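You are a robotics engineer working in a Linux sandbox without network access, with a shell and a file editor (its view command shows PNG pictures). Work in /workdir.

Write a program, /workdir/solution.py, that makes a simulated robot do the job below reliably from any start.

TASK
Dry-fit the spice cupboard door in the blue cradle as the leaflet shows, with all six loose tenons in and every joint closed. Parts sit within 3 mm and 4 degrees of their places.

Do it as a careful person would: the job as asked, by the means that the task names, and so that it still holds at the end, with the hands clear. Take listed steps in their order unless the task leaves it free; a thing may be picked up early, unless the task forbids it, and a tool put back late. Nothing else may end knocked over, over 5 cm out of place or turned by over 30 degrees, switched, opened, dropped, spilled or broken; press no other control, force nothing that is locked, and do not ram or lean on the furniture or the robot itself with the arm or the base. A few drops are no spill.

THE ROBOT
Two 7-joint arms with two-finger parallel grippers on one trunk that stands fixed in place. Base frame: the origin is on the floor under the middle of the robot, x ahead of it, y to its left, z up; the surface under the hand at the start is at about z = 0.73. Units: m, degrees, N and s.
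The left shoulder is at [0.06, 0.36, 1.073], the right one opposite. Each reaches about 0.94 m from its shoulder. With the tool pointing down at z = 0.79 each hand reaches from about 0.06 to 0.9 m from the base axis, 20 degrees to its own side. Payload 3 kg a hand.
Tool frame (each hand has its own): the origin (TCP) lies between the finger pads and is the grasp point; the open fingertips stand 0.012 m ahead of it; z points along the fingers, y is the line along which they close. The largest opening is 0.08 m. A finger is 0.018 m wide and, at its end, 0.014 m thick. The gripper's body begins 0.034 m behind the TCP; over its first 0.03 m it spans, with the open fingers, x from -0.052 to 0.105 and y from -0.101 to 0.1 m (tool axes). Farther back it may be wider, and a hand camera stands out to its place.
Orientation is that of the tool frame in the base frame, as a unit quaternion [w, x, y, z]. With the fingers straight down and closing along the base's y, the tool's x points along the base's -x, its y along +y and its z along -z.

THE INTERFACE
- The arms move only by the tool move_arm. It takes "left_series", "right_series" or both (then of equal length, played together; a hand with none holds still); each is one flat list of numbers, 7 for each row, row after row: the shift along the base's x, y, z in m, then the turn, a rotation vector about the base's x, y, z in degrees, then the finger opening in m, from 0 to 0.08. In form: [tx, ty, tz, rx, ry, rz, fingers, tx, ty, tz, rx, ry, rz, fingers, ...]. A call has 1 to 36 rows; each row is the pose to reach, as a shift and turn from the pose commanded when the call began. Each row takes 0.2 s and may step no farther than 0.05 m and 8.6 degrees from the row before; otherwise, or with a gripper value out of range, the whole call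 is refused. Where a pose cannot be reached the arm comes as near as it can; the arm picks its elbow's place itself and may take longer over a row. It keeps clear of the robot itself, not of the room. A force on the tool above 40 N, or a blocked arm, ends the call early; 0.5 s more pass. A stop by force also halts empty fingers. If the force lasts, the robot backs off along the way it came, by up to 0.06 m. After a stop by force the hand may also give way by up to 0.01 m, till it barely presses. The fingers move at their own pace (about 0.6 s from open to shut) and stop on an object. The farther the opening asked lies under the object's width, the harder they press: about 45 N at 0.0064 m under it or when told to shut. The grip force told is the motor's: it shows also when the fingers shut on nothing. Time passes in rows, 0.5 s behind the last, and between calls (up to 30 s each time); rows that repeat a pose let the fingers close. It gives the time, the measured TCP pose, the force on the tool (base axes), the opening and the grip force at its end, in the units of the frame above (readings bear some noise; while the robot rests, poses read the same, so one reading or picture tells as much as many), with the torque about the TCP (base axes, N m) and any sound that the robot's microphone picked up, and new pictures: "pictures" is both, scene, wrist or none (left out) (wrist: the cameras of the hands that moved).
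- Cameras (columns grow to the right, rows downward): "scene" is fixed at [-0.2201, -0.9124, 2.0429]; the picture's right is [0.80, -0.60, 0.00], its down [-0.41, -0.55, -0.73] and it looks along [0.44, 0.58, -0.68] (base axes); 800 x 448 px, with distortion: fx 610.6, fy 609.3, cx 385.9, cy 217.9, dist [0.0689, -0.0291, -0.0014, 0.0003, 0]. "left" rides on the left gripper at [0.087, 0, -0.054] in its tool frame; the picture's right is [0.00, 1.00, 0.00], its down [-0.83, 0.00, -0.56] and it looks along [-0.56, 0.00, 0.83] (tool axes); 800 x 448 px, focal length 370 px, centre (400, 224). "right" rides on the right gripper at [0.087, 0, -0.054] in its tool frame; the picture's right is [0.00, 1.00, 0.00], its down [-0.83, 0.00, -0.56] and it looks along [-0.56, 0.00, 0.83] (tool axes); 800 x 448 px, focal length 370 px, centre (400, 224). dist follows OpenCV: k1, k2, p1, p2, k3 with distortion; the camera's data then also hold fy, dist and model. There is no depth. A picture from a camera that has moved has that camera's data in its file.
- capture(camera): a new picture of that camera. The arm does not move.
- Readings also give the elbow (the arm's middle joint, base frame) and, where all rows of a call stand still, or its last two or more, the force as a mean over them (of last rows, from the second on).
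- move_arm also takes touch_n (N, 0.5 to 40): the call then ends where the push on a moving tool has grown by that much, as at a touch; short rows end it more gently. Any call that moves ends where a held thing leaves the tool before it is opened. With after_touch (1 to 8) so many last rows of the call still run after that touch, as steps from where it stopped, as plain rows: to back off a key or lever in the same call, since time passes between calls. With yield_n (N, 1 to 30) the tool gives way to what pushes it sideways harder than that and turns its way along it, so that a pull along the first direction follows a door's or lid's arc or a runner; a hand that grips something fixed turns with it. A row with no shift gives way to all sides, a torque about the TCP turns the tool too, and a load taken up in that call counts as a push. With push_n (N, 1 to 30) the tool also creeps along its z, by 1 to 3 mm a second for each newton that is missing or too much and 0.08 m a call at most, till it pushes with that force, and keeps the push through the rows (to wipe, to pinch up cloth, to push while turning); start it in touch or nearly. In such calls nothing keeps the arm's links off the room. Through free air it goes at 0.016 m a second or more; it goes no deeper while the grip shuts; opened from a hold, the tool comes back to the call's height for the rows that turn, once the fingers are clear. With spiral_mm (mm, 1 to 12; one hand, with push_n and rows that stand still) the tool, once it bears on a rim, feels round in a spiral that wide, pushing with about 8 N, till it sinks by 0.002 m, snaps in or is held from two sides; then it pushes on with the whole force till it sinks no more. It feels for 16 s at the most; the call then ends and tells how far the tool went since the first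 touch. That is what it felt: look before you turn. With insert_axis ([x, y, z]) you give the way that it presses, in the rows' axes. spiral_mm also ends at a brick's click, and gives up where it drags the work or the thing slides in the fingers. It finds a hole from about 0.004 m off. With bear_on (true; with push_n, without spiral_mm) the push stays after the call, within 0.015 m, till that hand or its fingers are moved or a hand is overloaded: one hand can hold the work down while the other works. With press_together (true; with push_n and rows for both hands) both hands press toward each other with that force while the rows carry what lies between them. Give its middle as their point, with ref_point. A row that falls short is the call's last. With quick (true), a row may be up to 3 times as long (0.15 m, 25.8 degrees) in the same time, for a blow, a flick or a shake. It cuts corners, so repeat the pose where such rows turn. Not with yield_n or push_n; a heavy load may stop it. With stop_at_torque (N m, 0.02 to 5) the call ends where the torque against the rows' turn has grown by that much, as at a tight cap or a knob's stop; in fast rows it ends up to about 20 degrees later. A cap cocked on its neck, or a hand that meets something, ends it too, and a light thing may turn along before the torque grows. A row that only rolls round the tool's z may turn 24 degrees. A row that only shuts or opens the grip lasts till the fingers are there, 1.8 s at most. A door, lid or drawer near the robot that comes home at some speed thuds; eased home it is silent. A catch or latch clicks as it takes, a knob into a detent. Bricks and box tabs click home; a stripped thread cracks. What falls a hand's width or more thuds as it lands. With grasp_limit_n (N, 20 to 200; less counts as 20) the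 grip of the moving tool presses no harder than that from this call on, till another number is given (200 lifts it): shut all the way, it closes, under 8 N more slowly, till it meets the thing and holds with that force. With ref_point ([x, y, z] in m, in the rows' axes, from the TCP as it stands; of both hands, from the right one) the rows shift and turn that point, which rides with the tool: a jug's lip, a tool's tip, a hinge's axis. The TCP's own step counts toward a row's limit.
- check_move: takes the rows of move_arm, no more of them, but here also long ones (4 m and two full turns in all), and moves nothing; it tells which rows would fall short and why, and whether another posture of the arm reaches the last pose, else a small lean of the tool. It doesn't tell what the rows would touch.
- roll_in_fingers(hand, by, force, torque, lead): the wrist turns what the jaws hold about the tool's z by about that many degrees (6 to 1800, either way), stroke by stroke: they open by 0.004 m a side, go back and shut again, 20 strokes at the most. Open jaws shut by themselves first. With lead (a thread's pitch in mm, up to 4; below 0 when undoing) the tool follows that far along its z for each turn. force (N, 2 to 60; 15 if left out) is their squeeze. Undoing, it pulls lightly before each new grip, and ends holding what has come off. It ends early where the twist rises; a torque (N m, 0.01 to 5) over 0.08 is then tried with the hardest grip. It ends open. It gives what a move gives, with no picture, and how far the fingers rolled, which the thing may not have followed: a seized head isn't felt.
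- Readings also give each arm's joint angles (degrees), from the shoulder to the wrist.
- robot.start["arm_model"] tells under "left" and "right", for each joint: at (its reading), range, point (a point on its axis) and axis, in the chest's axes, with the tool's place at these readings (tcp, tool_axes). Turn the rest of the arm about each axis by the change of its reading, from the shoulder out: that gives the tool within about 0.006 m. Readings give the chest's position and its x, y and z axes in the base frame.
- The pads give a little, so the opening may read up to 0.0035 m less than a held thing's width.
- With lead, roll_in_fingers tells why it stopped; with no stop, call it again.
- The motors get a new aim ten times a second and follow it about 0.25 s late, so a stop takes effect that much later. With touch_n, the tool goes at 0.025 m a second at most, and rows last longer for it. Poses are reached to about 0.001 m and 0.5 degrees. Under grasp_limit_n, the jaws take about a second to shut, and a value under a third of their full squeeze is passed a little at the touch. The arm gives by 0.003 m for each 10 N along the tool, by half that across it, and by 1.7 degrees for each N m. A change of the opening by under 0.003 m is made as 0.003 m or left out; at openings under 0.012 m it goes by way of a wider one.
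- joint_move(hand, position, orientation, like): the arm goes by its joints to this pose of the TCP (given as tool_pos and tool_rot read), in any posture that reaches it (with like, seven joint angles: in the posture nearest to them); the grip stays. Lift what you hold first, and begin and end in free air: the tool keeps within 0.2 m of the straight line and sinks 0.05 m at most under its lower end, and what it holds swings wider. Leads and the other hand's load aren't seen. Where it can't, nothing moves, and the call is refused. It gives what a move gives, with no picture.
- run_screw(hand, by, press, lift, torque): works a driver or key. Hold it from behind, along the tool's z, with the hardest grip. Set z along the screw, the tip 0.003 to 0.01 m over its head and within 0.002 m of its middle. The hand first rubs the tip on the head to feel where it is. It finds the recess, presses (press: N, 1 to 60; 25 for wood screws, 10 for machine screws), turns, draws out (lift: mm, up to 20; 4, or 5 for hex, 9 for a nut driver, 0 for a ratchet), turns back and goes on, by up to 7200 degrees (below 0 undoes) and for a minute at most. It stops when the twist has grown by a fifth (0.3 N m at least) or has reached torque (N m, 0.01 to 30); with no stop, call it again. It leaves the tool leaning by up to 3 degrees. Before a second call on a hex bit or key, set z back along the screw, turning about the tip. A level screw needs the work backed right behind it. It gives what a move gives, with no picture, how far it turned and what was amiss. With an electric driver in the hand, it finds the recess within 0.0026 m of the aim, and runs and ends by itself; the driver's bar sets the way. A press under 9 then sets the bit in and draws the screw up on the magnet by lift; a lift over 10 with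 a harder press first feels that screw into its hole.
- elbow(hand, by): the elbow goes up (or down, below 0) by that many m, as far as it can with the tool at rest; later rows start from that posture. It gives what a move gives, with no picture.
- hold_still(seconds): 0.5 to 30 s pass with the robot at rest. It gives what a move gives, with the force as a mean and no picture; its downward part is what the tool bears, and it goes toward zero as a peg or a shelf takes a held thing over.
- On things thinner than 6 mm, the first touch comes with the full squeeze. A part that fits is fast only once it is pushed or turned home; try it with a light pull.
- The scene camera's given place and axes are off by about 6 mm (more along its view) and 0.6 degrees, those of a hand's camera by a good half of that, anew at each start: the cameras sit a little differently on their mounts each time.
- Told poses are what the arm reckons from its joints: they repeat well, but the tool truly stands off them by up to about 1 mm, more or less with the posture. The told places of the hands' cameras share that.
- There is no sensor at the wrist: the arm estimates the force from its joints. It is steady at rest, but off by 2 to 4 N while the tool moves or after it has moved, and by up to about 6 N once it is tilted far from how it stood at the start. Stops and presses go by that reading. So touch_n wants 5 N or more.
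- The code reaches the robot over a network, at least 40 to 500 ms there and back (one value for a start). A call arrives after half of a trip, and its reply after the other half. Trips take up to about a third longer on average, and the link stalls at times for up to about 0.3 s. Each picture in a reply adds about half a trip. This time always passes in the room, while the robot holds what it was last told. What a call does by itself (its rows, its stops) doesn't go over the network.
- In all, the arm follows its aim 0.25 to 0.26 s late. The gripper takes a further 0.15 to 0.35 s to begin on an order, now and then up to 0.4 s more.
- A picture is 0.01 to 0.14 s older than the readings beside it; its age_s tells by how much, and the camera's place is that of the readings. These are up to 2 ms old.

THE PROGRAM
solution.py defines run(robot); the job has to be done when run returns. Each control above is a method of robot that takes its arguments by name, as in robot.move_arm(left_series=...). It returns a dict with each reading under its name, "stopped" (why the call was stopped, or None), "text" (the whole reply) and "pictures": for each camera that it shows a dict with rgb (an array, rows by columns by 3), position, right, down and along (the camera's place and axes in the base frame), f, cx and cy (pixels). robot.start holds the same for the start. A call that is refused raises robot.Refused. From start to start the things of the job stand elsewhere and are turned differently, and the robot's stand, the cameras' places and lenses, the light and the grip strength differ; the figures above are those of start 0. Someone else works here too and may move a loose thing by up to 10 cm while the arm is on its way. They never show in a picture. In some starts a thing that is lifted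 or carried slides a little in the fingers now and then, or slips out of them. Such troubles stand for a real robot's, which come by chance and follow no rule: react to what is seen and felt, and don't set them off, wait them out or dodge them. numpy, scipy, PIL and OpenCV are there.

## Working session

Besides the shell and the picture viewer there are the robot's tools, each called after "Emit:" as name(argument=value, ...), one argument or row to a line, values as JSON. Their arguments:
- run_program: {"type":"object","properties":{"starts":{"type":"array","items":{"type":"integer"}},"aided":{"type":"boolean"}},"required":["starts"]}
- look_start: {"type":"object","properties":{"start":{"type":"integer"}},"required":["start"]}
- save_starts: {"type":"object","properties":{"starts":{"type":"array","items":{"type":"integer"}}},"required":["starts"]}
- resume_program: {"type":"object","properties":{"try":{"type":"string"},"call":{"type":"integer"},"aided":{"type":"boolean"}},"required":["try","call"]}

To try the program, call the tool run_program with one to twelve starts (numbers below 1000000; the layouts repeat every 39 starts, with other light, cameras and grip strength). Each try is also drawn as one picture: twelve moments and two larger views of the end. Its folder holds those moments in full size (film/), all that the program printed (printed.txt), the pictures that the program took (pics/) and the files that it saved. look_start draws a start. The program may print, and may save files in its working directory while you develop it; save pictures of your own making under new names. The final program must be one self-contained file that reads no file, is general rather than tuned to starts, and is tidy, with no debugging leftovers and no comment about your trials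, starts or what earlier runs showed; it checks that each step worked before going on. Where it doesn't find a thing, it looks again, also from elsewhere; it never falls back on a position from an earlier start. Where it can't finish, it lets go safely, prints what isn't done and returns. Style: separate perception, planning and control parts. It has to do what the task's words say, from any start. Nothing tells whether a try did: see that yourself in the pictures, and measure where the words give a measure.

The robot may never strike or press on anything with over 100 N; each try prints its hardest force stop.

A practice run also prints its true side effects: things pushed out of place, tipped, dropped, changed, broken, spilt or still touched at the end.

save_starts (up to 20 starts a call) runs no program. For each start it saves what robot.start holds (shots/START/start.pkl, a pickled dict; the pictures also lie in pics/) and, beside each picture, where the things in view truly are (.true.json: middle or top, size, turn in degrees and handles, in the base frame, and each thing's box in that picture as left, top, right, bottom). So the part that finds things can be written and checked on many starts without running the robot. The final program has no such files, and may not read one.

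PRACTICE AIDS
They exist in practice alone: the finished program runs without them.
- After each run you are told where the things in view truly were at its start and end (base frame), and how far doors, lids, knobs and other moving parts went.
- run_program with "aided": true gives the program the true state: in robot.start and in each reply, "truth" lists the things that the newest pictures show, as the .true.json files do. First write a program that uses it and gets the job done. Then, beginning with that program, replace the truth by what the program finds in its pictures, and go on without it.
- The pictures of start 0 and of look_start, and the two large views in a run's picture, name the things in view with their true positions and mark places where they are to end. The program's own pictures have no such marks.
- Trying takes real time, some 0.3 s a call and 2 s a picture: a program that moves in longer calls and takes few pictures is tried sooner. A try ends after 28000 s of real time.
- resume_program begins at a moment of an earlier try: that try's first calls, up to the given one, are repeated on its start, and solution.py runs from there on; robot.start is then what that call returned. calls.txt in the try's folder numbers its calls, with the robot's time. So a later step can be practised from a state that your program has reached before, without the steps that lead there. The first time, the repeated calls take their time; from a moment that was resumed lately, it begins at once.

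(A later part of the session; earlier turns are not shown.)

```bash
cd /workdir && sed -n 1,350p src/e_plan.py
```

```text
# =============================================================================
# Planning
# =============================================================================

HANDS = {"left": 1, "right": -1}
OTHER = {"left": "right", "right": "left"}
HOVER = 0.025
FULLY_OPEN = 0.08
DRAG_DEPTH, RUN_UP = 3.5 * MM, 6 * MM
"""How far under a part's top the fingertips are aimed to drag it, and how far behind it they begin to push."""
CAMERA_MOUNT, CAMERA_SLANT = np.array([0.087, 0, -0.054]), 34
DOWN = np.diag([-1.0, 1.0, -1.0])


def tool_pose(position, yaw=0.0, pitch=0.0, roll=0.0):
    """A tool pose; with all angles zero the fingers point down and close along y."""
    return Pose(position, turn(Z, yaw) @ turn(Y, pitch) @ turn(X, roll) @ DOWN)


def looking_at(target, distance, azimuth, slant, gaze=CAMERA_SLANT):
    """The tool pose from which the hand camera sees a target, toward `azimuth` and `slant` off the vertical.

    The camera's own axis is `gaze` off the vertical.
    """
    tool = tool_pose((0, 0, 0), azimuth, CAMERA_SLANT - gaze)
    eye = target - distance * (turn(Z, azimuth) @ turn(Y, -slant) @ -Z)
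    return tool.shifted(eye - tool(CAMERA_MOUNT))


def parking_pose(hand):
    """Where a hand waits while the other works, in the base frame."""
    return tool_pose((0.34, 0.5 * HANDS[hand], 1.12), -45 * HANDS[hand])


class Reach:
    """A simple model of how far one arm can stretch and twist, in the base frame."""

    def __init__(self, start, hand):
        model = start["arm_model"][hand]
        points, tcp = np.array(model["point"]), np.array(model["tcp"])
        self.hand, self.side = hand, HANDS[hand]
        self.shoulder = points[0] + start["chest position"]
        self.upper_arm = np.linalg.norm(points[3] - points[0])
        self.forearm = np.linalg.norm(points[4] - points[3])
        self.hand_length = abs((tcp - points[4]) @ model["axis"][6])
        self.wrist_offset = np.linalg.norm(np.cross(tcp - points[4], model["axis"][6]))
        self.twist_middle, self.twist_span = np.mean(model["range"][6]), np.ptp(model["range"][6]) / 2

    def strain(self, positions, axes):
        """A cost for each of several tool poses; infinite for those out of reach."""
        x, z = axes[..., 0], axes[..., 2]
        hub = positions - self.hand_length * z - self.shoulder
        forearm = hub
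        for _ in range(2):
            outward = unit(forearm - (forearm * z).sum(-1, keepdims=True) * z)
            wrist = hub - self.wrist_offset * outward
            span, ahead = np.linalg.norm(wrist, axis=-1, keepdims=True), unit(wrist)
            along = (self.upper_arm ** 2 - self.forearm ** 2 + span ** 2) / (2 * span)
            rise = np.sqrt(np.maximum(self.upper_arm ** 2 - along ** 2, 0))
            forearm = wrist - along * ahead - rise * unit(Z - ahead[..., 2:] * ahead)
        spare = self.upper_arm + self.forearm - span[..., 0]
        twist = self.side * np.arctan2((np.cross(outward, x) * z).sum(-1), -(outward * x).sum(-1)) / DEG
        twist_spare = self.twist_span - np.abs((twist - self.twist_middle + 180) % 360 - 180)
        other = parking_pose(OTHER[self.hand]).t
        possible = ((spare > 0.014) & (span[..., 0] > 0.24) & (twist_spare > 15)
                    & ((unit(forearm) * z).sum(-1) < np.cos(27 * DEG))
                    & (np.linalg.norm((hub + self.shoulder - other)[..., :2], axis=-1) > 0.28))
        return np.where(possible, np.maximum(0.05 - spare, 0) * 60 + np.maximum(60 - twist_spare, 0) / 30, np.inf)

    def angles(self, pose):
        """Yaw, pitch and roll of a tool pose, the yaw wound as the last joint has it."""
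        yaw, pitch, roll = Rotation.from_matrix(pose.R @ DOWN).as_euler("ZYX", degrees=True)
        dx, dy, _ = pose.t - self.hand_length * pose.R[:, 2] - self.shoulder
        middle = np.arctan2(dy, dx) / DEG + self.side * self.twist_middle
        return np.array([(yaw - middle + 180) % 360 - 180 + middle, pitch, roll])

    def line(self, start, end, fractions):
        """Tool poses at these fractions of the way from one pose to another."""
        a, b = self.angles(start), self.angles(end)
        return [tool_pose(start.t + (end.t - start.t) * s, *(a + (b - a) * s)) for s in fractions]


WRIST = Shape().solid((-145, 62), (-120, 120), (-290, -158))
"""The arm behind the hand, which reaches back to the robot however the hand is turned."""


def hands_at(poses, closed, opened):
    """The hand and the wrist at each of some tool poses in the kit frame."""
    boxes, groups = hand_shape(closed, opened).boxes, []
    for pose in poses:
        along = pose.R[:, 2]
        sideways = unit(np.cross(along, X + 0.01 * Z))
        groups += [(pose, boxes), (Pose(pose.t, np.array([np.cross(sideways, along), sideways, along]).T), WRIST.boxes)]
    return Boxes(*groups)


SCREWDRIVERS = Shape().solid((165, 240), (-380, -160), (-10, 225))
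ROAMING = 0.1
"""How far someone may have moved a part that stands free."""


def obstacles(scene, parts, roaming=0.0):
    widening = np.array([[-1, -1, 0], [1, 1, 0]]) * roaming
    return Boxes(*[(Pose(), shape.boxes) for shape in (SHAPES["table"], SHAPES["kit"], SCREWDRIVERS)],
                 (scene.leaflet.pose, scene.leaflet.shape.boxes),
                 *[(part.pose, bounds(part.kind) + widening * (part.play is STANDING)) for part in parts])


class Grasp:
    """A way to hold a part: `pose` is the tool's in the part's frame, and `top` the face that it comes from.

    With an `approach` of its own the hand comes in askew, to keep off something beside the
    part, which then turns square as the fingers shut; `span` is the room that it takes between them.
    """

    def __init__(self, kind, pose, top, cost, approach=None):
        closing = np.abs(pose.R[:, 1]) > 0.5
        self.kind, self.pose, self.top, self.cost, self.approach = kind, pose, top, cost, approach or pose
        self.width = SIZES[kind][closing][0]
        across, square, deep = np.abs(self.approach.R[closing][0])
        self.span = (self.width + 2 * abs(self.approach.t[closing][0]) + 0.02 * across + 0.024 * deep) / square
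        self.release = self.width + 0.012
        self.openings = np.minimum(self.span + (0.022, 0.014, 0.008), FULLY_OPEN)
        self.play = spread(np.where(closing, 0.4, np.where(top, 0.5, 0.8)), np.where(closing, 1, 0.3))

    def hand(self, part_pose, opening):
        return hands_at([part_pose @ self.pose], self.width, opening)

    @property
    def fits(self):
        """Whether only the pads touch the part."""
        hands = [(pose, hand_shape(gap, gap).boxes) for pose, gap in ((self.pose, self.width), (self.approach, self.span))]
        return self.span < FULLY_OPEN - 0.006 and Boxes(*hands).clearance(Boxes((Pose(), bounds(self.kind)))) > 0

    def above(self, part_pose, height):
        """The tool's pose on its way in, which leads down along the faces to be gripped."""
        closing = part_pose.R @ self.pose.R[:, 1]
        return (part_pose @ self.approach).shifted(unit(Z - closing[2] * closing) * height)

    def opening_at(self, part_pose, around):
        """The widest opening with which the hand has room to come to a part, or None."""
        def has_room(opening):
            return all(hands_at([self.above(part_pose, height)], self.width, opening).clearance(around) > 0
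                       for height in (0, 0.02, 0.045))

        return first(filter(has_room, self.openings)) if has_room(self.openings[-1]) else None

    def turned(self, half_turn):
        return Grasp(self.kind, half_turn @ self.pose, half_turn(self.top), self.cost)

    def held(self, before):
        """The part's pose in the tool frame once the fingers, in shutting, have centred and squared it."""
        if self.approach is not self.pose:
            return self.pose.inv
        off = before @ self.pose
        return Pose(off.t * (1, 0, 1), rotation(rotvec_of(off.R) * Y)) @ self.pose.inv


def pinch(kind, top, closing, tilt, shift, depth):
    """The tool's pose, in a part's frame, with the fingertips reaching so deep under its `top` face."""
    along = turn(closing, tilt) @ -top
    fingertip = (12 * np.cos(tilt * DEG) + 9 * abs(np.sin(tilt * DEG))) * MM
    return Pose(shift + top * (SIZES[kind] / 2 + fingertip - depth), np.array([np.cross(closing, along), closing, along]).T)


def top_grasps(kind):
    """The ways to hold a part near its top end: by its faces and, for a rail, also by its edges."""
    offsets = (0, -25, 25) if kind == "panel" else (0, -20, 20, -40, 40) if "stile" in kind else (0,)
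    leans = (0, -4, 4) if kind == "panel" else (0, -10, 10) if "stile" in kind else (0,)
    closings = (Y, -Y, -X, X) if kind in RAILS else (Y, -Y)
    for closing, tilt, offset, lean in itertools.product(closings, range(-30, 31, 10), offsets, leans):
        pose = pinch(kind, Z, closing, tilt, X * offset * MM, GRIP_DEPTHS[kind])
        edge = Pose(SIZES[kind] / 2 * (0, -np.sign(lean), -1))
        cost = (tilt / 15) ** 2 + abs(offset) / 15 + 6 * abs(closing[0]) + abs(lean) / 2
        yield Grasp(kind, pose, Z, cost, edge @ Pose(R=turn(X, lean)) @ edge.inv @ pose if lean else None)


def low_grasps(part):
    """The ways to hold a part by a side that is up as it lies."""
    size, up, faces = SIZES[part.kind], part.pose.R[2], (*np.eye(3), *-np.eye(3))
    for top, closing in itertools.permutations(faces, 2):
        along = np.cross(closing, top)
        height, width, length = np.abs([top, closing, along]) @ size
        if top @ up > 0.55 and top @ closing == 0 and width < 0.06:
            for tilt, offset, share in itertools.product(range(-40, 41, 10), (0, -1, 1, -2, 2), (1, 0.88, 0.7, 0.5)):
                depth = share * min(height - 1.2 * MM, GRIP_DEPTHS[part.kind])
                if depth > 4.5 * MM:
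                    pose = pinch(part.kind, top, closing, tilt, along * offset * min(length, 0.2) / 8, depth)
                    yield Grasp(part.kind, pose, top, (tilt / 20) ** 2 + abs(offset) / 2 + 8 * (1 - share))


def askew_grasps(part):
    """The low grasps with the hand turned about the vertical and rolled."""
    for grasp, yaw, roll in itertools.product(low_grasps(part), range(-40, 41, 10), (0, -18, 18)):
        if yaw or roll:
            approach = Pose(grasp.pose.t, turn(part.pose.R[2], yaw) @ grasp.pose.R @ turn(X, roll))
            yield Grasp(part.kind, grasp.pose, grasp.top, grasp.cost + (abs(yaw) + abs(roll)) / 5, approach)


GRASPS = {kind: [grasp for grasp in top_grasps(kind) if grasp.fits] for kind in SIZES}


def side_by_side(held, taken):
    """Whether one hand can come to a part that the other holds, and that other hand then leave it."""
    def hand(grasp, opening, back):
        return Boxes((grasp.pose @ Pose(-Z * back), hand_shape(grasp.width, opening).boxes))

    return held.pose.R[:, 2] @ taken.pose.R[:, 2] < 0.5 and all(
        hand(held, held.release, leaving).clearance(hand(taken, taken.openings[1], coming)) > MM
        for leaving, coming in ((0, 0), (0, 0.02), (0.02, 0), (0, 0.05), (0.05, 0)))


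def touching(spot, attitude):
    """The tool pose in which the lowest part of the shut fingertips rests on a spot."""
    corner = np.clip(-attitude[2, 0] / 0.1, -1, 1)
    return Pose(spot - attitude @ (9 * corner, 0, 12) * MM, attitude)


def contact(part, pose, direction):
    """The tool pose in which the shut fingertips, coming along a direction toward a pose, touch a part; or None."""
    tips, body = Shape().solid((-9, 9), (-14, 14), (-8, 12)).boxes, Boxes((part.pose, bounds(part.kind)))
    pose = pose.shifted(-direction * 0.2)
    for _ in range(12):
        distance = Boxes((pose, tips)).clearance(body)
        if distance < 0.2 * MM:
            return pose
        pose = pose.shifted(direction * distance)
    return None


def pushing_poses(part, heading):
    """Tool poses in which the shut fingertips stand just behind a part, to push it along a heading."""
    heights, azimuth = part.pose(corners(part.kind))[:, 2], np.arctan2(heading[1], heading[0]) / DEG
    for yaw, pitch, roll, height in itertools.product(range(0, 360, 90), range(-45, 46, 15), (0, -15, 15),
                                                      np.linspace(heights.min() + 2 * MM, heights.max() - 5 * MM, 4)):
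        spot = np.r_[part.pose.t[:2], height]
        pose = contact(part, touching(spot, tool_pose(spot, azimuth + yaw, pitch, roll).R), heading)
        pose = pose and pose.shifted(-heading * RUN_UP)
        if pose and hands_at([pose, pose.shifted(Z * 0.015)], 0, 0).clearance(Boxes((part.pose, bounds(part.kind)))) > 0:
            yield pose


def dragging_poses(part, dice):
    """Tool poses in which the shut fingertips bear on a part from above."""
    for place, angles in dice.uniform(-1, 1, (1500, 2, 3)):
        spot = part.pose(place * np.minimum(SIZES[part.kind], 0.2) / 4)
        pose = contact(part, touching(spot, tool_pose(spot, *angles * (180, 45, 10)).R), -Z)
        if pose:
            yield pose.shifted(-Z * DRAG_DEPTH)


def sliding_moves(part, dice):
    """The ways to slide a part: the effort, the shift, and the tool poses to start from, the squarest first.

    It can be pushed along and across its length, and dragged, less surely, in any direction.
    """
    def ranked(poses):
        return tuple(sorted(poses, key=lambda pose: (180 - pose.lean) / 10 + 100 * pose.t[2]
                            + 10 * np.hypot(*(pose(Z * 0.012) - part.pose.t)[:2]) / SIZES[part.kind].max()))

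    x, y, _ = max(part.pose.R.T * SIZES[part.kind][:, None] * (1, 1, 0), key=np.linalg.norm)
    skew = (np.arctan2(y, x) / DEG + 45) % 90 - 45
    headings = [turn(Z, azimuth + skew * (abs(skew) > 12)) @ X for azimuth in range(0, 360, 30)]
    drags = ranked(dragging_poses(part, dice))
    ways = [(1, heading, ranked(pushing_poses(part, heading))) for heading in headings[::3]]
    ways += [(2.5, heading, drags) for heading in headings]
    return [(effort + 3 * length, heading * length, starts)
            for effort, heading, starts in ways for length in (0.025, 0.045, 0.07, 0.11, 0.16)]


def stages(pose, shift):
    return [pose.shifted(shift * share) for share in np.linspace(0.125, 1, 8)]


def can_slide(kind, pose, shift, around):
    """Whether nothing stands in the way of a part that is slid along, and it keeps away from the board's edge."""
    core = bounds(kind) - np.sign(bounds(kind)) * 2 * MM
    return (inset(pose.t + shift) >= min(inset(pose.t), 0.02)
            and Boxes(*[(stage, core) for stage in stages(pose, shift)]).clearance(around) > 0)


def settled(kind, pose, around):
    """Where a part that has been slid to a pose comes to rest: flat on the board, if there is room for that."""
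    up = max((*pose.R.T, *-pose.R.T), key=lambda axis: axis[2])
    level = rotation(unit(np.cross(up, Z)) * np.arccos(min(up[2], 1))) @ pose.R
    flat = Pose((*pose.t[:2], np.abs(level[2]) @ SIZES[kind] / 2), level)
    return flat if flat.t[2] < pose.t[2] and Boxes((flat.shifted(Z * MM), bounds(kind))).clearance(around) > 0 else pose


def search_pattern(count):
    """Level offsets that start at none and spread outward evenly."""
    return [turn(Z, 137.5 * rank + 40 * count) @ X * 0.6 * MM * np.sqrt(rank) for rank in range(count)]


class Seat:
    """Where a part belongs.

    `depth` is how far above its place it meets its guides, `force` how hard it may be pressed,
    and `probe` how far past their rim it is aimed to feel whether it goes in.
    """

    def __init__(self, name, kind, pose, depth=0.0, guides=(), force=8.0, probe=0.0065):
        self.name, self.kind, self.pose = name, kind, pose
        self.depth, self.guides, self.force, self.probe = depth, guides, force, probe
        self.part, self.jammed = None, False

    def takes(self, part):
        """Whether a part stands in this seat's guides, though maybe not home."""
        rise = part.pose.t[2] - self.pose.t[2]
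        return (part.kind == self.kind and rise < min(self.depth - 0.004, 0.02)
                and mismatch(part.pose, self.pose.shifted(Z * rise), self.kind, SYMMETRIES[self.kind]) < 0.004)

    def guiding_parts(self):
        """The parts that this one goes into, and those that they stand in."""
        return [part for guide in self.guides for part in (guide.part, *guide.guiding_parts())]

    def aim(self):
        """The seat's pose, shifted and turned to suit its guides as they stand."""
        if not self.guides:
            return self.pose
        meant, actual = [], []
        for guide in self.guides:
            nearest = np.clip(guide.pose.inv(self.pose.t + Z), *bounds(guide.kind)[0])
            meant.append(guide.pose(nearest))
            actual.append(guide.part.pose(nearest))
        meant, shifts = np.array(meant), np.array(actual) - meant
        slope = np.polyfit(meant[:, 1], shifts[:, 0], 1)[0] if len(meant) > 1 else 0
        return Pose(self.pose.t + shifts.mean(0) * (1, 1, 0), turn(Z, -slope / DEG) @ self.pose.R)


def leaflet_steps():
    """The seats of the door, step by step as the leaflet has them."""
    sides = ("left", "middle", "right")
    bottom = Seat("bottom stile", "bottom stile", standing("bottom stile", 0, 0, 12), 0.024)
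    lower = [Seat(f"lower {side} tenon", "tenon", standing("tenon", 0, y, 36), 0.021, [bottom], 32)
             for side, y in zip(sides, JOINTS)]
    rails = [Seat(f"{side} rail", kind, standing(kind, 0, y, 57, yaw), 0.019, [bottom], 20)
             for side, y, kind, yaw in zip(sides, JOINTS, ("end rail", "twin rail", "end rail"), (-90, 90, 90))]
    panels = [Seat(f"{side} panel", "panel", standing("panel", 0, y / 2, 49), 0.133, pair)
              for side, y, pair in zip(sides[::2], JOINTS[::2], (rails[:2], rails[1:]))]
    upper = [Seat(f"upper {side} tenon", "tenon", standing("tenon", 0, y, 161), 0.021, [rail], 32)
             for side, y, rail in zip(sides, JOINTS, rails)]
    top = Seat("top stile", "top stile", standing("top stile", 0, 0, 182), 0.019, upper, 28, 0.011)
    return [[bottom], lower, rails, panels, upper, [top]]


class Transfer:
    """One hand takes a part to a seat; `flip` turns a symmetric part end for end on the way.
```

```bash
cd /workdir && sed -n 350,680p src/e_plan.py; cat src/f_arm.py
```

```text
    """One hand takes a part to a seat; `flip` turns a symmetric part end for end on the way.

    With an `onward` transfer, the seat is the place in the air at which the other hand takes over.
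    """

    def __init__(self, part, seat, hand, grasp, flip, opening, cost=0.0, onward=None):
        self.part, self.seat, self.hand, self.grasp = part, seat, hand, grasp
        self.flip, self.opening, self.cost, self.onward = flip, opening, cost, onward


class Slide:
    """One hand pushes or drags a part: the tool goes from `start`, in the part's frame, along a `shift`."""

    def __init__(self, part, hand, start, shift):
        self.part, self.hand, self.start, self.shift = part, hand, start, shift


def cheapest(choices):
    return sorted((choice for choice in choices if choice[0] < np.inf), key=lambda choice: choice[0])


class Planner:
    """Chooses transfers and ways that are in reach and touch nothing; the more `setbacks`, the more varied."""

    def __init__(self, scene, reaches, calibrations):
        self.scene, self.reaches, self.calibrations = scene, reaches, calibrations
        self.setbacks, self.dice = 0, np.random.default_rng(0)

    def strain(self, hand, poses, rise=0.0):
        """The arm's strain at kit poses, or as far above them, whichever is worse."""
        kit = self.calibrations[hand].kit
        positions = kit(np.reshape([pose.t for pose in poses], (-1, 3)))
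        axes = kit.R @ np.reshape([pose.R for pose in poses], (-1, 3, 3))
        strains = np.maximum(*[self.reaches[hand].strain(positions + Z * lift, axes) for lift in (0, rise)])
        return strains + self.dice.random(len(poses)) * self.setbacks

    def around(self, *without, roaming=0.0):
        """The obstacles, but for these parts."""
        parts = [part for part in self.scene.parts + self.scene.ghosts if part not in without and not part.holder]
        return obstacles(self.scene, parts, roaming)

    def takings(self, pose, hand, grasps):
        """The cost of taking a part at a pose with each of these grasps."""
        return dict(zip(grasps, self.strain(hand, [pose @ grasp.approach for grasp in grasps], 0.06)))

    def deliveries(self, seat, hand, grasps):
        """The cost, grasp and flip of each way in which a hand reaches a seat from above."""
        pairs = [(grasp, flip) for grasp in grasps for flip in SYMMETRIES[seat.kind]
                 if seat.pose.R[2] @ flip(grasp.top) > 0.5]
        strains = self.strain(hand, [seat.pose @ flip @ grasp.pose for grasp, flip in pairs], seat.depth + HOVER)
        return [(strain + grasp.cost, grasp, flip) for strain, (grasp, flip) in zip(strains, pairs)]

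    def direct(self, part, seat, without=(), grasps=None):
        """The cheapest single transfer of a part to a seat, or None."""
        grasps, around, choices = grasps or GRASPS[part.kind], self.around(part, *without), []
        for hand in HANDS:
            costs = self.takings(part.pose, hand, grasps)
            choices += [(cost + costs[grasp], hand, grasp, flip) for cost, grasp, flip in self.deliveries(seat, hand, grasps)]
        for cost, hand, grasp, flip in cheapest(choices):
            opening = grasp.opening_at(part.pose, around)
            if opening and grasp.hand(seat.pose @ flip, grasp.release).clearance(around) > 0:
                return Transfer(part, seat, hand, grasp, flip, opening, cost)
        return None

    # ---- places to put things aside ----

    def free_spots(self, part, near, loose, top=Z):
        """Places on the board where a part can rest out of the way with that face up, nearest first."""
        around, attitude = self.around(part), np.roll(np.eye(3), 2 - np.argmax(np.abs(top)), axis=0)
        attitude = attitude if top.sum() > 0 else turn(X, 180) @ attitude
        half = np.abs(attitude) @ SIZES[part.kind] / 2
        margin = np.array([20, 20, -1] if top[2] else [26, 26, -1]) * MM
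        work = np.array([other.pose.t[:2] for other in loose if other is not part]
                        + [(0, joint * MM) for joint in JOINTS])
        spots = np.array(list(itertools.product(range(-220, 101, 20), range(-420, 421, 30), [0]))) * MM
        for spot in spots[np.argsort(np.linalg.norm((spots - near)[:, :2], axis=1))]:
            if part.kind == "tenon" or np.linalg.norm(work - spot[:2], axis=1).min() > 0.1:
                for yaw in (90, -90, 0, 180)[::1 if part.kind == "end rail" or not top[2] else 2]:
                    place = upright(*spot + Z * half, yaw)
                    if Boxes((place, np.array([[-half - margin, half + margin]]))).clearance(around) > 0:
                        yield Seat("a free spot", part.kind, place @ Pose(R=attitude))

    def resting_places(self, part, grasp, loose):
        """Where a part that is held with a grasp can be set down: in an empty rack, or else on the board."""
        others = [other for other in self.scene.parts if other is not part]
        for kind, pose in RACK_PLACES:
            if kind == part.kind and has_room(Body(kind, pose), others):
                yield Seat("its rack", kind, pose, RACK_DEPTHS[kind])
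        if part.kind != "panel":
            yield from itertools.islice(self.free_spots(part, part.place.t, loose, grasp.top), 150)

    def setting_down(self, transfer, loose):
        """A transfer that gets rid of the part which is held in another, or None."""
        part, hand, grasp, around = transfer.part, transfer.hand, transfer.grasp, self.around()
        return first(Transfer(part, seat, hand, grasp, flip, transfer.opening)
                     for seat in self.resting_places(part, grasp, loose)
                     for _, _, flip in cheapest(self.deliveries(seat, hand, [grasp]))
                     if grasp.hand(seat.pose @ flip, grasp.release).clearance(around) > 0)

    def detour(self, part, spots, helps, grasps=None):
        """A transfer of a part to one of the spots after which `helps()` is true, or None."""
        home = part.pose
        for spot in spots:
            part.pose = spot.pose
            helpful = helps()
            part.pose = home
            transfer = helpful and self.direct(part, spot, grasps=grasps)
            if transfer:
                return transfer
        return None

    # ---- what to do next ----

    def next_move(self, seats, loose):
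        """The next Transfer or Slide for these empty seats: one that fills a seat, or makes that possible.

        Parts that have fallen come first, then the rail that is most in the way, then the first seat.
        """
        pairs = [(part, seat) for seat in seats for part in loose if part.kind == seat.kind]
        if seats[0].kind in RAILS and pairs:
            nearest = min((part for part, _ in pairs), key=lambda part: np.abs(part.pose.t[:2] / (1, 2.5)).max())
            foremost = [(part, seat) for part, seat in pairs if part is nearest]
        else:
            foremost = [(part, seat) for part, seat in pairs if seat is seats[0]]
        fallen = [(part, seat) for part, seat in pairs if part.play is LYING]
        for pairs in (fallen, foremost, pairs):
            transfers = list(filter(None, (self.direct(*pair) for pair in pairs)))
            if transfers:
                return min(transfers, key=lambda transfer: transfer.cost)
            for part, seat in pairs:
                transfer = self.clear_way(part, seat, loose) or self.bring_nearer(part, seat, seats, loose)
                if transfer:
                    return transfer
            for part in dict.fromkeys(part for part, _ in pairs if part.play is LYING):
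                move = self.rescue(part, seats, loose) or self.make_room(part, seats, loose)
                if move:
                    return move
        return None

    def clear_way(self, part, seat, loose):
        """A transfer that takes away a rail which stands in the hand's way, or None."""
        rails = [rail for rail in loose if rail.kind in RAILS and rail is not part]
        for count in (1, 2, 3):
            for rail, *rest in itertools.combinations(rails, count):
                if self.direct(part, seat, (rail, *rest)):
                    spots = itertools.islice(self.free_spots(rail, rail.pose.t + (-0.15, 0.15, 0), loose), 150)
                    transfer = self.detour(rail, spots, lambda: self.direct(part, seat, rest))
                    if transfer:
                        return transfer
        return None

    def bring_nearer(self, part, seat, seats, loose):
        """A transfer that stands a part where it can be taken anew for its seat, or None."""
        def easy():
            onward = self.direct(part, seat)
            return onward and onward.cost < 5 + 2 * self.setbacks

        if part.pose.lean > 60:
            return None
        if part.kind == "panel":
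            spots = [Seat("the other opening", "panel", other.pose, other.depth, other.guides)
                     for other in seats if other is not seat]
        else:
            spots = self.free_spots(part, np.array([-0.19, (part.pose.t[1] + seat.pose.t[1]) / 2, 0]), loose)
        return self.detour(part, itertools.islice(spots, 150), easy)

    # ---- parts that have fallen over ----

    def rescue(self, part, seats, loose):
        """The most direct move that brings a fallen part nearer to its seat, or None."""
        return (self.righting(part, seats, loose) or self.lay_open(part, seats, loose, low_grasps(part))
                or self.lay_open(part, seats, loose, askew_grasps(part)) or self.sliding(part))

    def make_room(self, part, seats, loose):
        """A transfer of the top stile to the front notch of its rack, if that frees a fallen part; or None."""
        pose = standing("top stile", STILE_NOTCHES["bottom stile"], 0, RACK_FLOOR)
        stile = first(other for other in loose if other.kind == "top stile" and other is not part)
        if stile and Boxes((pose.shifted(Z * MM), bounds(stile.kind))).clearance(self.around()) > 0:
            notch = Seat("the front notch", stile.kind, pose, RACK_DEPTHS[stile.kind])
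            return self.detour(stile, [notch], lambda: self.rescue(part, seats, loose))
        return None

    def lifts(self, part, grasps):
        """The cost, hand, grasp and opening of each way to lift a part with one of these grasps."""
        grasps, around = list(grasps), self.around(part)
        costs = {hand: self.takings(part.pose, hand, grasps) for hand in HANDS}
        openings = {grasp: grasp.opening_at(part.pose, around) for grasp in grasps
                    if min(costs[hand][grasp] for hand in HANDS) < np.inf}
        return cheapest((costs[hand][grasp] + grasp.cost + (grasp.openings[0] - opening) / 0.005, hand, grasp, opening)
                        for grasp, opening in openings.items() if opening and grasp.fits for hand in HANDS)

    def righting(self, part, seats, loose):
        """A transfer in which one hand lifts a part as it lies and the other takes it over by its top, or None."""
        around, lifts, takes = self.around(part), self.lifts(part, low_grasps(part)), {hand: [] for hand in HANDS}
        grasps = [grasp for grasp in GRASPS[part.kind] if grasp.approach is grasp.pose]
        goals = [seat for seat in seats if seat.kind == part.kind]
        asides = list(itertools.islice(self.resting_places(part, grasps[0], loose), 6))
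        for hand, seat in itertools.product(HANDS, goals + asides if lifts else []):
            for cost, grasp, flip in cheapest(self.deliveries(seat, hand, grasps))[:8]:
                if grasp.hand(seat.pose @ flip, grasp.release).clearance(around) > 0:
                    takes[hand] += [(cost + 6 * (seat in asides), seat, grasp.turned(half_turn), flip @ half_turn)
                                    for half_turn in SYMMETRIES[part.kind]]
        choices = cheapest((lift[0] + take[0], lift[1:], take[1:]) for lift in lifts[:150] for take in takes[OTHER[lift[1]]])
        tried = set()
        for cost, (giver, held, opening), (seat, taken, flip) in choices:
            pair = (giver, held, taken.pose.t.round(4).tobytes(), taken.pose.R.round(3).tobytes())
            if pair not in tried and len(tried) < 3000:
                tried.add(pair)
                meeting = side_by_side(held, taken) and self.meeting(part.kind, giver, held, taken)
                if meeting:
                    onward = Transfer(part, seat, OTHER[giver], taken, flip, taken.openings[1])
                    return Transfer(part, Seat("the other hand", part.kind, meeting), giver, held, Pose(), opening, cost, onward)
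        return None

    def meeting(self, kind, giver, held, taken):
        """A pose for a part, low over the board, at which both hands can hold it with these grasps; or None."""
        a, b = held.pose.R[:, 2], taken.pose.R[:, 2]
        across = unit(b - a) * HANDS[giver]
        ahead = unit(np.cross(a + b + 0.01 * held.pose.R[:, 0], across))
        attitude = np.array([ahead, across, np.cross(ahead, across)])
        middle = self.calibrations[giver].kit.inv((0.5, 0, 0))[1]
        choices = list(itertools.product((-0.15, -0.21, -0.27), (0.17, 0.24, 0.33), (0, -20, 20, 90, -90, 180)))
        poses = [Pose((x, middle, z), turn(Y, swing) @ attitude) for x, z, swing in choices]
        costs = np.array(choices)[:, :2] @ (-15, 10)
        for hand, grasp in ((giver, held), (OTHER[giver], taken)):
            tools = [pose @ grasp.pose for pose in poses]
            costs += self.strain(hand, tools) + [(180 - tool.lean) / 8 + 6 * max(-tool.R[0, 2], 0) for tool in tools]
            costs[[tool.lean < 80 for tool in tools]] = np.inf
        around = self.around(roaming=0.03)
        return first(pose for _, pose in cheapest(zip(costs, poses))
                     if min(boxes.clearance(around) for boxes in (held.hand(pose, FULLY_OPEN), taken.hand(pose, FULLY_OPEN),
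                                                                  Boxes((pose, bounds(kind))))) > 0.02)

    def lay_open(self, part, seats, loose, grasps):
        """A transfer, with one of these grasps, that lays a part where there is room to take it anew; or None."""
        def easy():
            return (first(self.direct(part, seat) for seat in seats if seat.kind == part.kind)
                    or self.righting(part, seats, loose))

        grasps = list(dict.fromkeys(grasp for _, _, grasp, _ in self.lifts(part, grasps)))
        for top in dict.fromkeys(tuple(grasp.top) for grasp in grasps):
            chosen = [grasp for grasp in grasps if tuple(grasp.top) == top][:60]
            spots = (spot for spot in itertools.islice(self.free_spots(part, part.pose.t, loose, np.array(top)), 300)
                     if self.direct(part, spot, grasps=chosen))
            transfer = self.detour(part, itertools.islice(spots, 0, 36, 3), easy, chosen)
            if transfer:
                return transfer
        return None

    def sliding(self, part):
        """The first Slide of the easiest series of them after which a part can be lifted, or None."""
        around, kinds = self.around(part), (list(low_grasps(part)), list(askew_grasps(part)))
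        grasps = [grasp for some in kinds for grasp in self.dice.permutation(some)[:80] if grasp.fits]
        moves = [(effort + 0.3 * self.setbacks * self.dice.random(), shift, starts)
                 for effort, shift, starts in sliding_moves(part, self.dice)]

        @functools.cache
        def usable(pose, starts):
            starts = [start.shifted(pose.t - part.pose.t) for start in starts]
            roomy = (start for start in starts if hands_at([start], 0, 0).clearance(around) > 0)
            return list(itertools.islice(((hand, start) for start in roomy for hand in HANDS
                                          if self.strain(hand, [start], 0.06)[0] < np.inf), 40))

        def slide_from(pose, shift, starts):
            return first(Slide(part, hand, pose.inv @ start, shift) for hand, start in usable(pose, starts)
                         if self.strain(hand, [start.shifted(shift)])[0] < np.inf
                         and hands_at([start.shifted(Z * 0.03), *stages(start, shift)], 0, 0).clearance(around) > 0)

        def is_liftable(pose):
            return any(strain < np.inf and grasp.opening_at(pose, around)
                       for hand in HANDS for grasp, strain in self.takings(pose, hand, grasps).items())

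        queue, reached = [(effort, part.pose, None, *move) for effort, *move in moves], set()
        while queue and len(reached) < 120:
            queue.sort(key=lambda option: -option[0])
            cost, pose, opener, shift, starts = queue.pop()
            cell = tuple(np.rint((pose.t + shift)[:2] / 0.02))
            slide = cell not in reached and can_slide(part.kind, pose, shift, around) and slide_from(pose, shift, starts)
            if slide:
                pose, opener = settled(part.kind, pose.shifted(shift), around), opener or slide
                if is_liftable(pose):
                    return opener
                reached.add(cell)
                queue += [(cost + effort, pose, opener, *move) for effort, *move in moves]
        return None

    # ---- poses for pressing and looking, and the ways between ----

    def pressing(self, spot):
        """The hand and the tool's attitude with which to press on a spot in the open."""
        attitudes = [tool_pose(spot, yaw, pitch) for yaw in range(0, 360, 45) for pitch in (0, -10, 10, -20, 20)]
        costs = {(hand, i): strain + (180 - pose.lean) / 5 for hand in HANDS
                 for i, (pose, strain) in enumerate(zip(attitudes, self.strain(hand, attitudes, 0.05)))}
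        hand, i = min(costs, key=costs.get)
        return hand, attitudes[i].R

    def watching(self, hand, spot, worker):
        """A pose from which a hand sees the door's face at a spot, well away from the `worker` tool there."""
        choices = list(itertools.product((0.36, 0.40, 0.44, 0.48), (35, 45, 55, 65)))
        poses = [looking_at(spot, distance, -HANDS[hand] * azimuth, 64, 60) for distance, azimuth in choices]
        working = hands_at([worker.shifted(Z * drop) for drop in (0, -0.08, -0.16)], 0, 0.04)
        room = np.array([hands_at([pose], 0, FULLY_OPEN).clearance(working) for pose in poses])
        ahead = self.calibrations[hand].kit([pose.t for pose in poses])[:, 0]
        costs = self.strain(hand, poses) + np.array(choices) @ (12, 0.05)
        return poses[np.argmin(costs + 200 * np.maximum(0.045 - room, 0) + 200 * np.maximum(0.33 - ahead, 0))]

    def viewpoints(self, hand, spot):
        """Poses from which a hand sees a spot from all around, each as near as is safe, in the order of its last joint."""
        around, poses = self.around(roaming=0.03), []
        for azimuth in range(0, 360, 45):
            trials = [looking_at(spot, distance, azimuth, slant) for distance in (0.29, 0.35, 0.41) for slant in (25, 12)]
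            poses.append(first(pose for pose, strain in zip(trials, self.strain(hand, trials)) if strain < np.inf
                               and hands_at([pose], 0, FULLY_OPEN).clearance(around) > 0.03))
        return sorted(filter(None, poses), key=lambda pose: self.reaches[hand].angles(self.calibrations[hand].kit @ pose)[0])

    def way(self, hand, start, goal, opening, load=None):
        """Waypoints from one kit pose to another: up, across at the lowest clear height, and down."""
        around, kit = self.around(roaming=ROAMING), self.calibrations[hand].kit
        height = max(start.t[2], goal.t[2])
        while True:
            ends = [pose.shifted(Z * (height - pose.t[2])) for pose in (start, goal)]
            poses = [kit.inv @ pose for pose in self.reaches[hand].line(kit @ ends[0], kit @ ends[1], np.linspace(0, 1, 25))]
            swept = [hands_at(poses, 0, opening)]
            if load:
                slid = load.pose.shifted(Z * GRIP_DEPTHS[load.kind] / 3)
                swept.append(Boxes(*[(pose @ slid, bounds(load.kind)) for pose in poses]))
            if min(boxes.clearance(around) for boxes in swept) > 0.018 or height > 0.42:
                return [*ends, goal]
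            height += 0.015


# =============================================================================
# Control
# =============================================================================

class Mishap(Exception):
    """Something went otherwise than planned; the step is looked at and tried anew."""


class OutOfReach(Mishap):
    """A hand stays short of its goal although nothing holds it back."""


class Impasse(Exception):
    """The job can't be finished."""


SOFTEST, STIFFEST = 1260, 3300
"""Newtons per metre that the aim lies under a tool which bears on something; it depends on the arm's posture."""
SPLAY = 0.22
"""How far such a tool is driven away from the shoulder, for each length that it gives way upward."""
PARKING_POSTURE = [-26.0, -46.0, 0.0, 152.0, 0.0, 74.0, -71.0]
"""Joint angles, with the elbow up, for the parking pose of either arm."""


def eased(strides):
    """Fractions of a way that is so many full strides long, with short steps at both ends."""
    count = int(np.ceil(strides)) + (2 if strides > 0.4 else 0)
    ramp = np.minimum(np.arange(count), np.arange(count)[::-1]) if count else np.zeros(1)
    steps = np.minimum((ramp + 1) / 3, 1)
    return np.cumsum(steps) / steps.sum()


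class Arm:
    """Moves one arm to poses in the kit frame.

    `aim` is the pose last commanded, in the base frame; `frame` maps kit poses to such poses.
    """

    def __init__(self, robot, hand):
        self.robot, self.hand = robot, hand
        self.reading = robot.start
        self.reach = Reach(robot.start, hand)
        self.calibration = Calibration(self.told.inv @ camera_pose(robot.start["pictures"][hand]))
        self.aim, self.frame = self.told, self.calibration.kit
        self.opening, self.least_gap = FULLY_OPEN, -np.inf
        self.parked = False

    @property
    def told(self):
        w, *xyz = self.reading[self.hand + "_tool_rot"]
        return Pose(self.reading[self.hand + "_tool_pos"], Rotation.from_quat([*xyz, w]).as_matrix())

    @property
    def tool(self):
        return self.frame.inv @ self.told

    @property
    def gap(self):
        return self.reading[self.hand + "_finger_gap"]

    @property
    def force(self):
        return np.array(self.reading[self.hand + "_contact_force"])

    @property
    def is_twisted(self):
        return abs(self.reading[self.hand + "_joint angles"][2]) > 40

    def play(self, poses, **options):
        """Command a row for each of these base-frame poses."""
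        self.parked = False
        for first in range(0, len(poses), 24):
            rows = poses[first:first + 24]
            series = [float(value) for pose in rows
                      for value in (*(pose.t - self.aim.t), *rotvec_of(pose.R @ self.aim.R.T) / DEG, self.opening)]
            self.reading = self.robot.move_arm(**{self.hand + "_series": series}, **options)
            self.aim = self.told if self.reading["stopped"] else rows[-1]
            if self.reading["stopped"]:
                raise Mishap(f"the {self.hand} arm was stopped: {self.reading['stopped']}")
            if self.gap < self.least_gap:
                raise Mishap(f"the {self.hand} hand has lost what it held")

    def rows(self, goals, stride):
        """Rows that lead by way of these poses, easing in and out of each."""
        corners, rows = [self.aim] + [self.frame @ goal for goal in goals], []
        for start, end in zip(corners, corners[1:]):
            turned = np.abs(self.reach.angles(end) - self.reach.angles(start)).sum()
            strides = max(np.linalg.norm(end.t - start.t) / stride, turned / 7)
            if strides > 0.05 or end is corners[-1]:
                rows += self.reach.line(start, end, eased(strides))
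        return rows

    def move(self, *goals, stride=0.02):
        """Go through free air by way of these poses, and make sure that the last is reached."""
        for _ in range(2):
            self.play(self.rows(goals, stride))
            error = self.aim.step_to(self.told)
            if np.all(np.abs(error) < spread(2, 1.5)):
                self.aim = self.aim.nudged(0.3 * error)
                return
            self.aim, goals = self.told, goals[-1:]
            if np.linalg.norm(self.force) > 9:
                raise Mishap(f"the {self.hand} hand has met something")
        raise OutOfReach(f"the {self.hand} hand doesn't get to its place")

    def push(self, pose, *levels, contact=-np.inf):
        """Aim at these heights above a pose, one after the other, whether or not the tool can follow.

        `contact` is the height at which it is expected to bear on something. Returns the height at which it ends.
        """
        goal, rows = self.frame @ pose, []
        inward = unit((self.reach.shoulder - goal.t) * (1, 1, 0))
        at = (self.frame.inv @ self.aim).t[2] - pose.t[2]
        for level in levels:
            count = int(np.ceil(abs(level - at) / (0.005 if level < at else 0.012))) or 1
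            rows += [goal.shifted(Z * height + inward * SPLAY * max(contact - height, 0))
                     for height in np.linspace(at, level, count + 1)[1:]]
            at = level
        self.play(rows)
        return self.tool.t[2] - pose.t[2]

    def bear_down(self, pose, force, enough=-0.004):
        """Lower the tool to a pose and on, till it presses with a force or is low enough; then ease off.

        Returns its height above the pose.
        """
        idle, level, height = self.force[2], -0.003, 0.001
        for _ in range(10):
            height = self.push(pose, level, contact=height)
            missing = force - max(self.force[2] - idle, (height - level) * SOFTEST)
            if missing < 3 or height < enough:
                break
            level -= missing / STIFFEST
        self.push(pose, height - 0.5 * MM, contact=height)
        return height

    def grip(self, opening):
        self.opening, self.least_gap = opening, -np.inf
        self.play([self.aim])

    def hold(self, width):
        """Shut the fingers and tell whether a thing of that width is between them; if so, watch that it stays."""
        self.grip(0)
        held = self.gap > width - 0.004
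        self.least_gap = width - 0.004 if held else -np.inf
        return held

    def look(self):
        self.play([self.aim], pictures="wrist")
        return View(self.reading["pictures"][self.hand], self.hand, self.told, self.gap, self.calibration)

    def back_off(self):
        """Let go of whatever is between the fingers, and draw back."""
        self.grip(max(self.opening, min(self.gap + 0.012, FULLY_OPEN)))
        if self.tool.t[2] < 0.33:
            with suppress(OutOfReach):
                self.move(self.tool @ Pose(-Z * 0.06))

    def put_down(self):
        """Go straight down till the load touches something, and leave it there."""
        with suppress(Mishap):
            self.play(self.rows([self.tool.shifted(-Z * self.tool.t[2])], 0.02), touch_n=7)
        self.back_off()

    def park(self):
        if not self.parked:
            self.frame = self.calibration.kit
            with suppress(OutOfReach):
                self.move(self.tool.shifted(Z * max(0.3 - self.tool.t[2], 0)),
                          self.frame.inv @ parking_pose(self.hand), stride=0.048)
            if self.is_twisted:
                self.untwist()
            self.parked = True

    def untwist(self):
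        """Take up the usual posture at the parking pose; steep hand poses leave the elbow swung aside."""
        pose = parking_pose(self.hand)
        *xyz, w = Rotation.from_matrix(pose.R).as_quat().tolist()
        with suppress(self.robot.Refused):
            self.reading = self.robot.joint_move(hand=self.hand, position=pose.t.tolist(), orientation=[w, *xyz],
                                                 like=PARKING_POSTURE)
            self.aim = self.told
```

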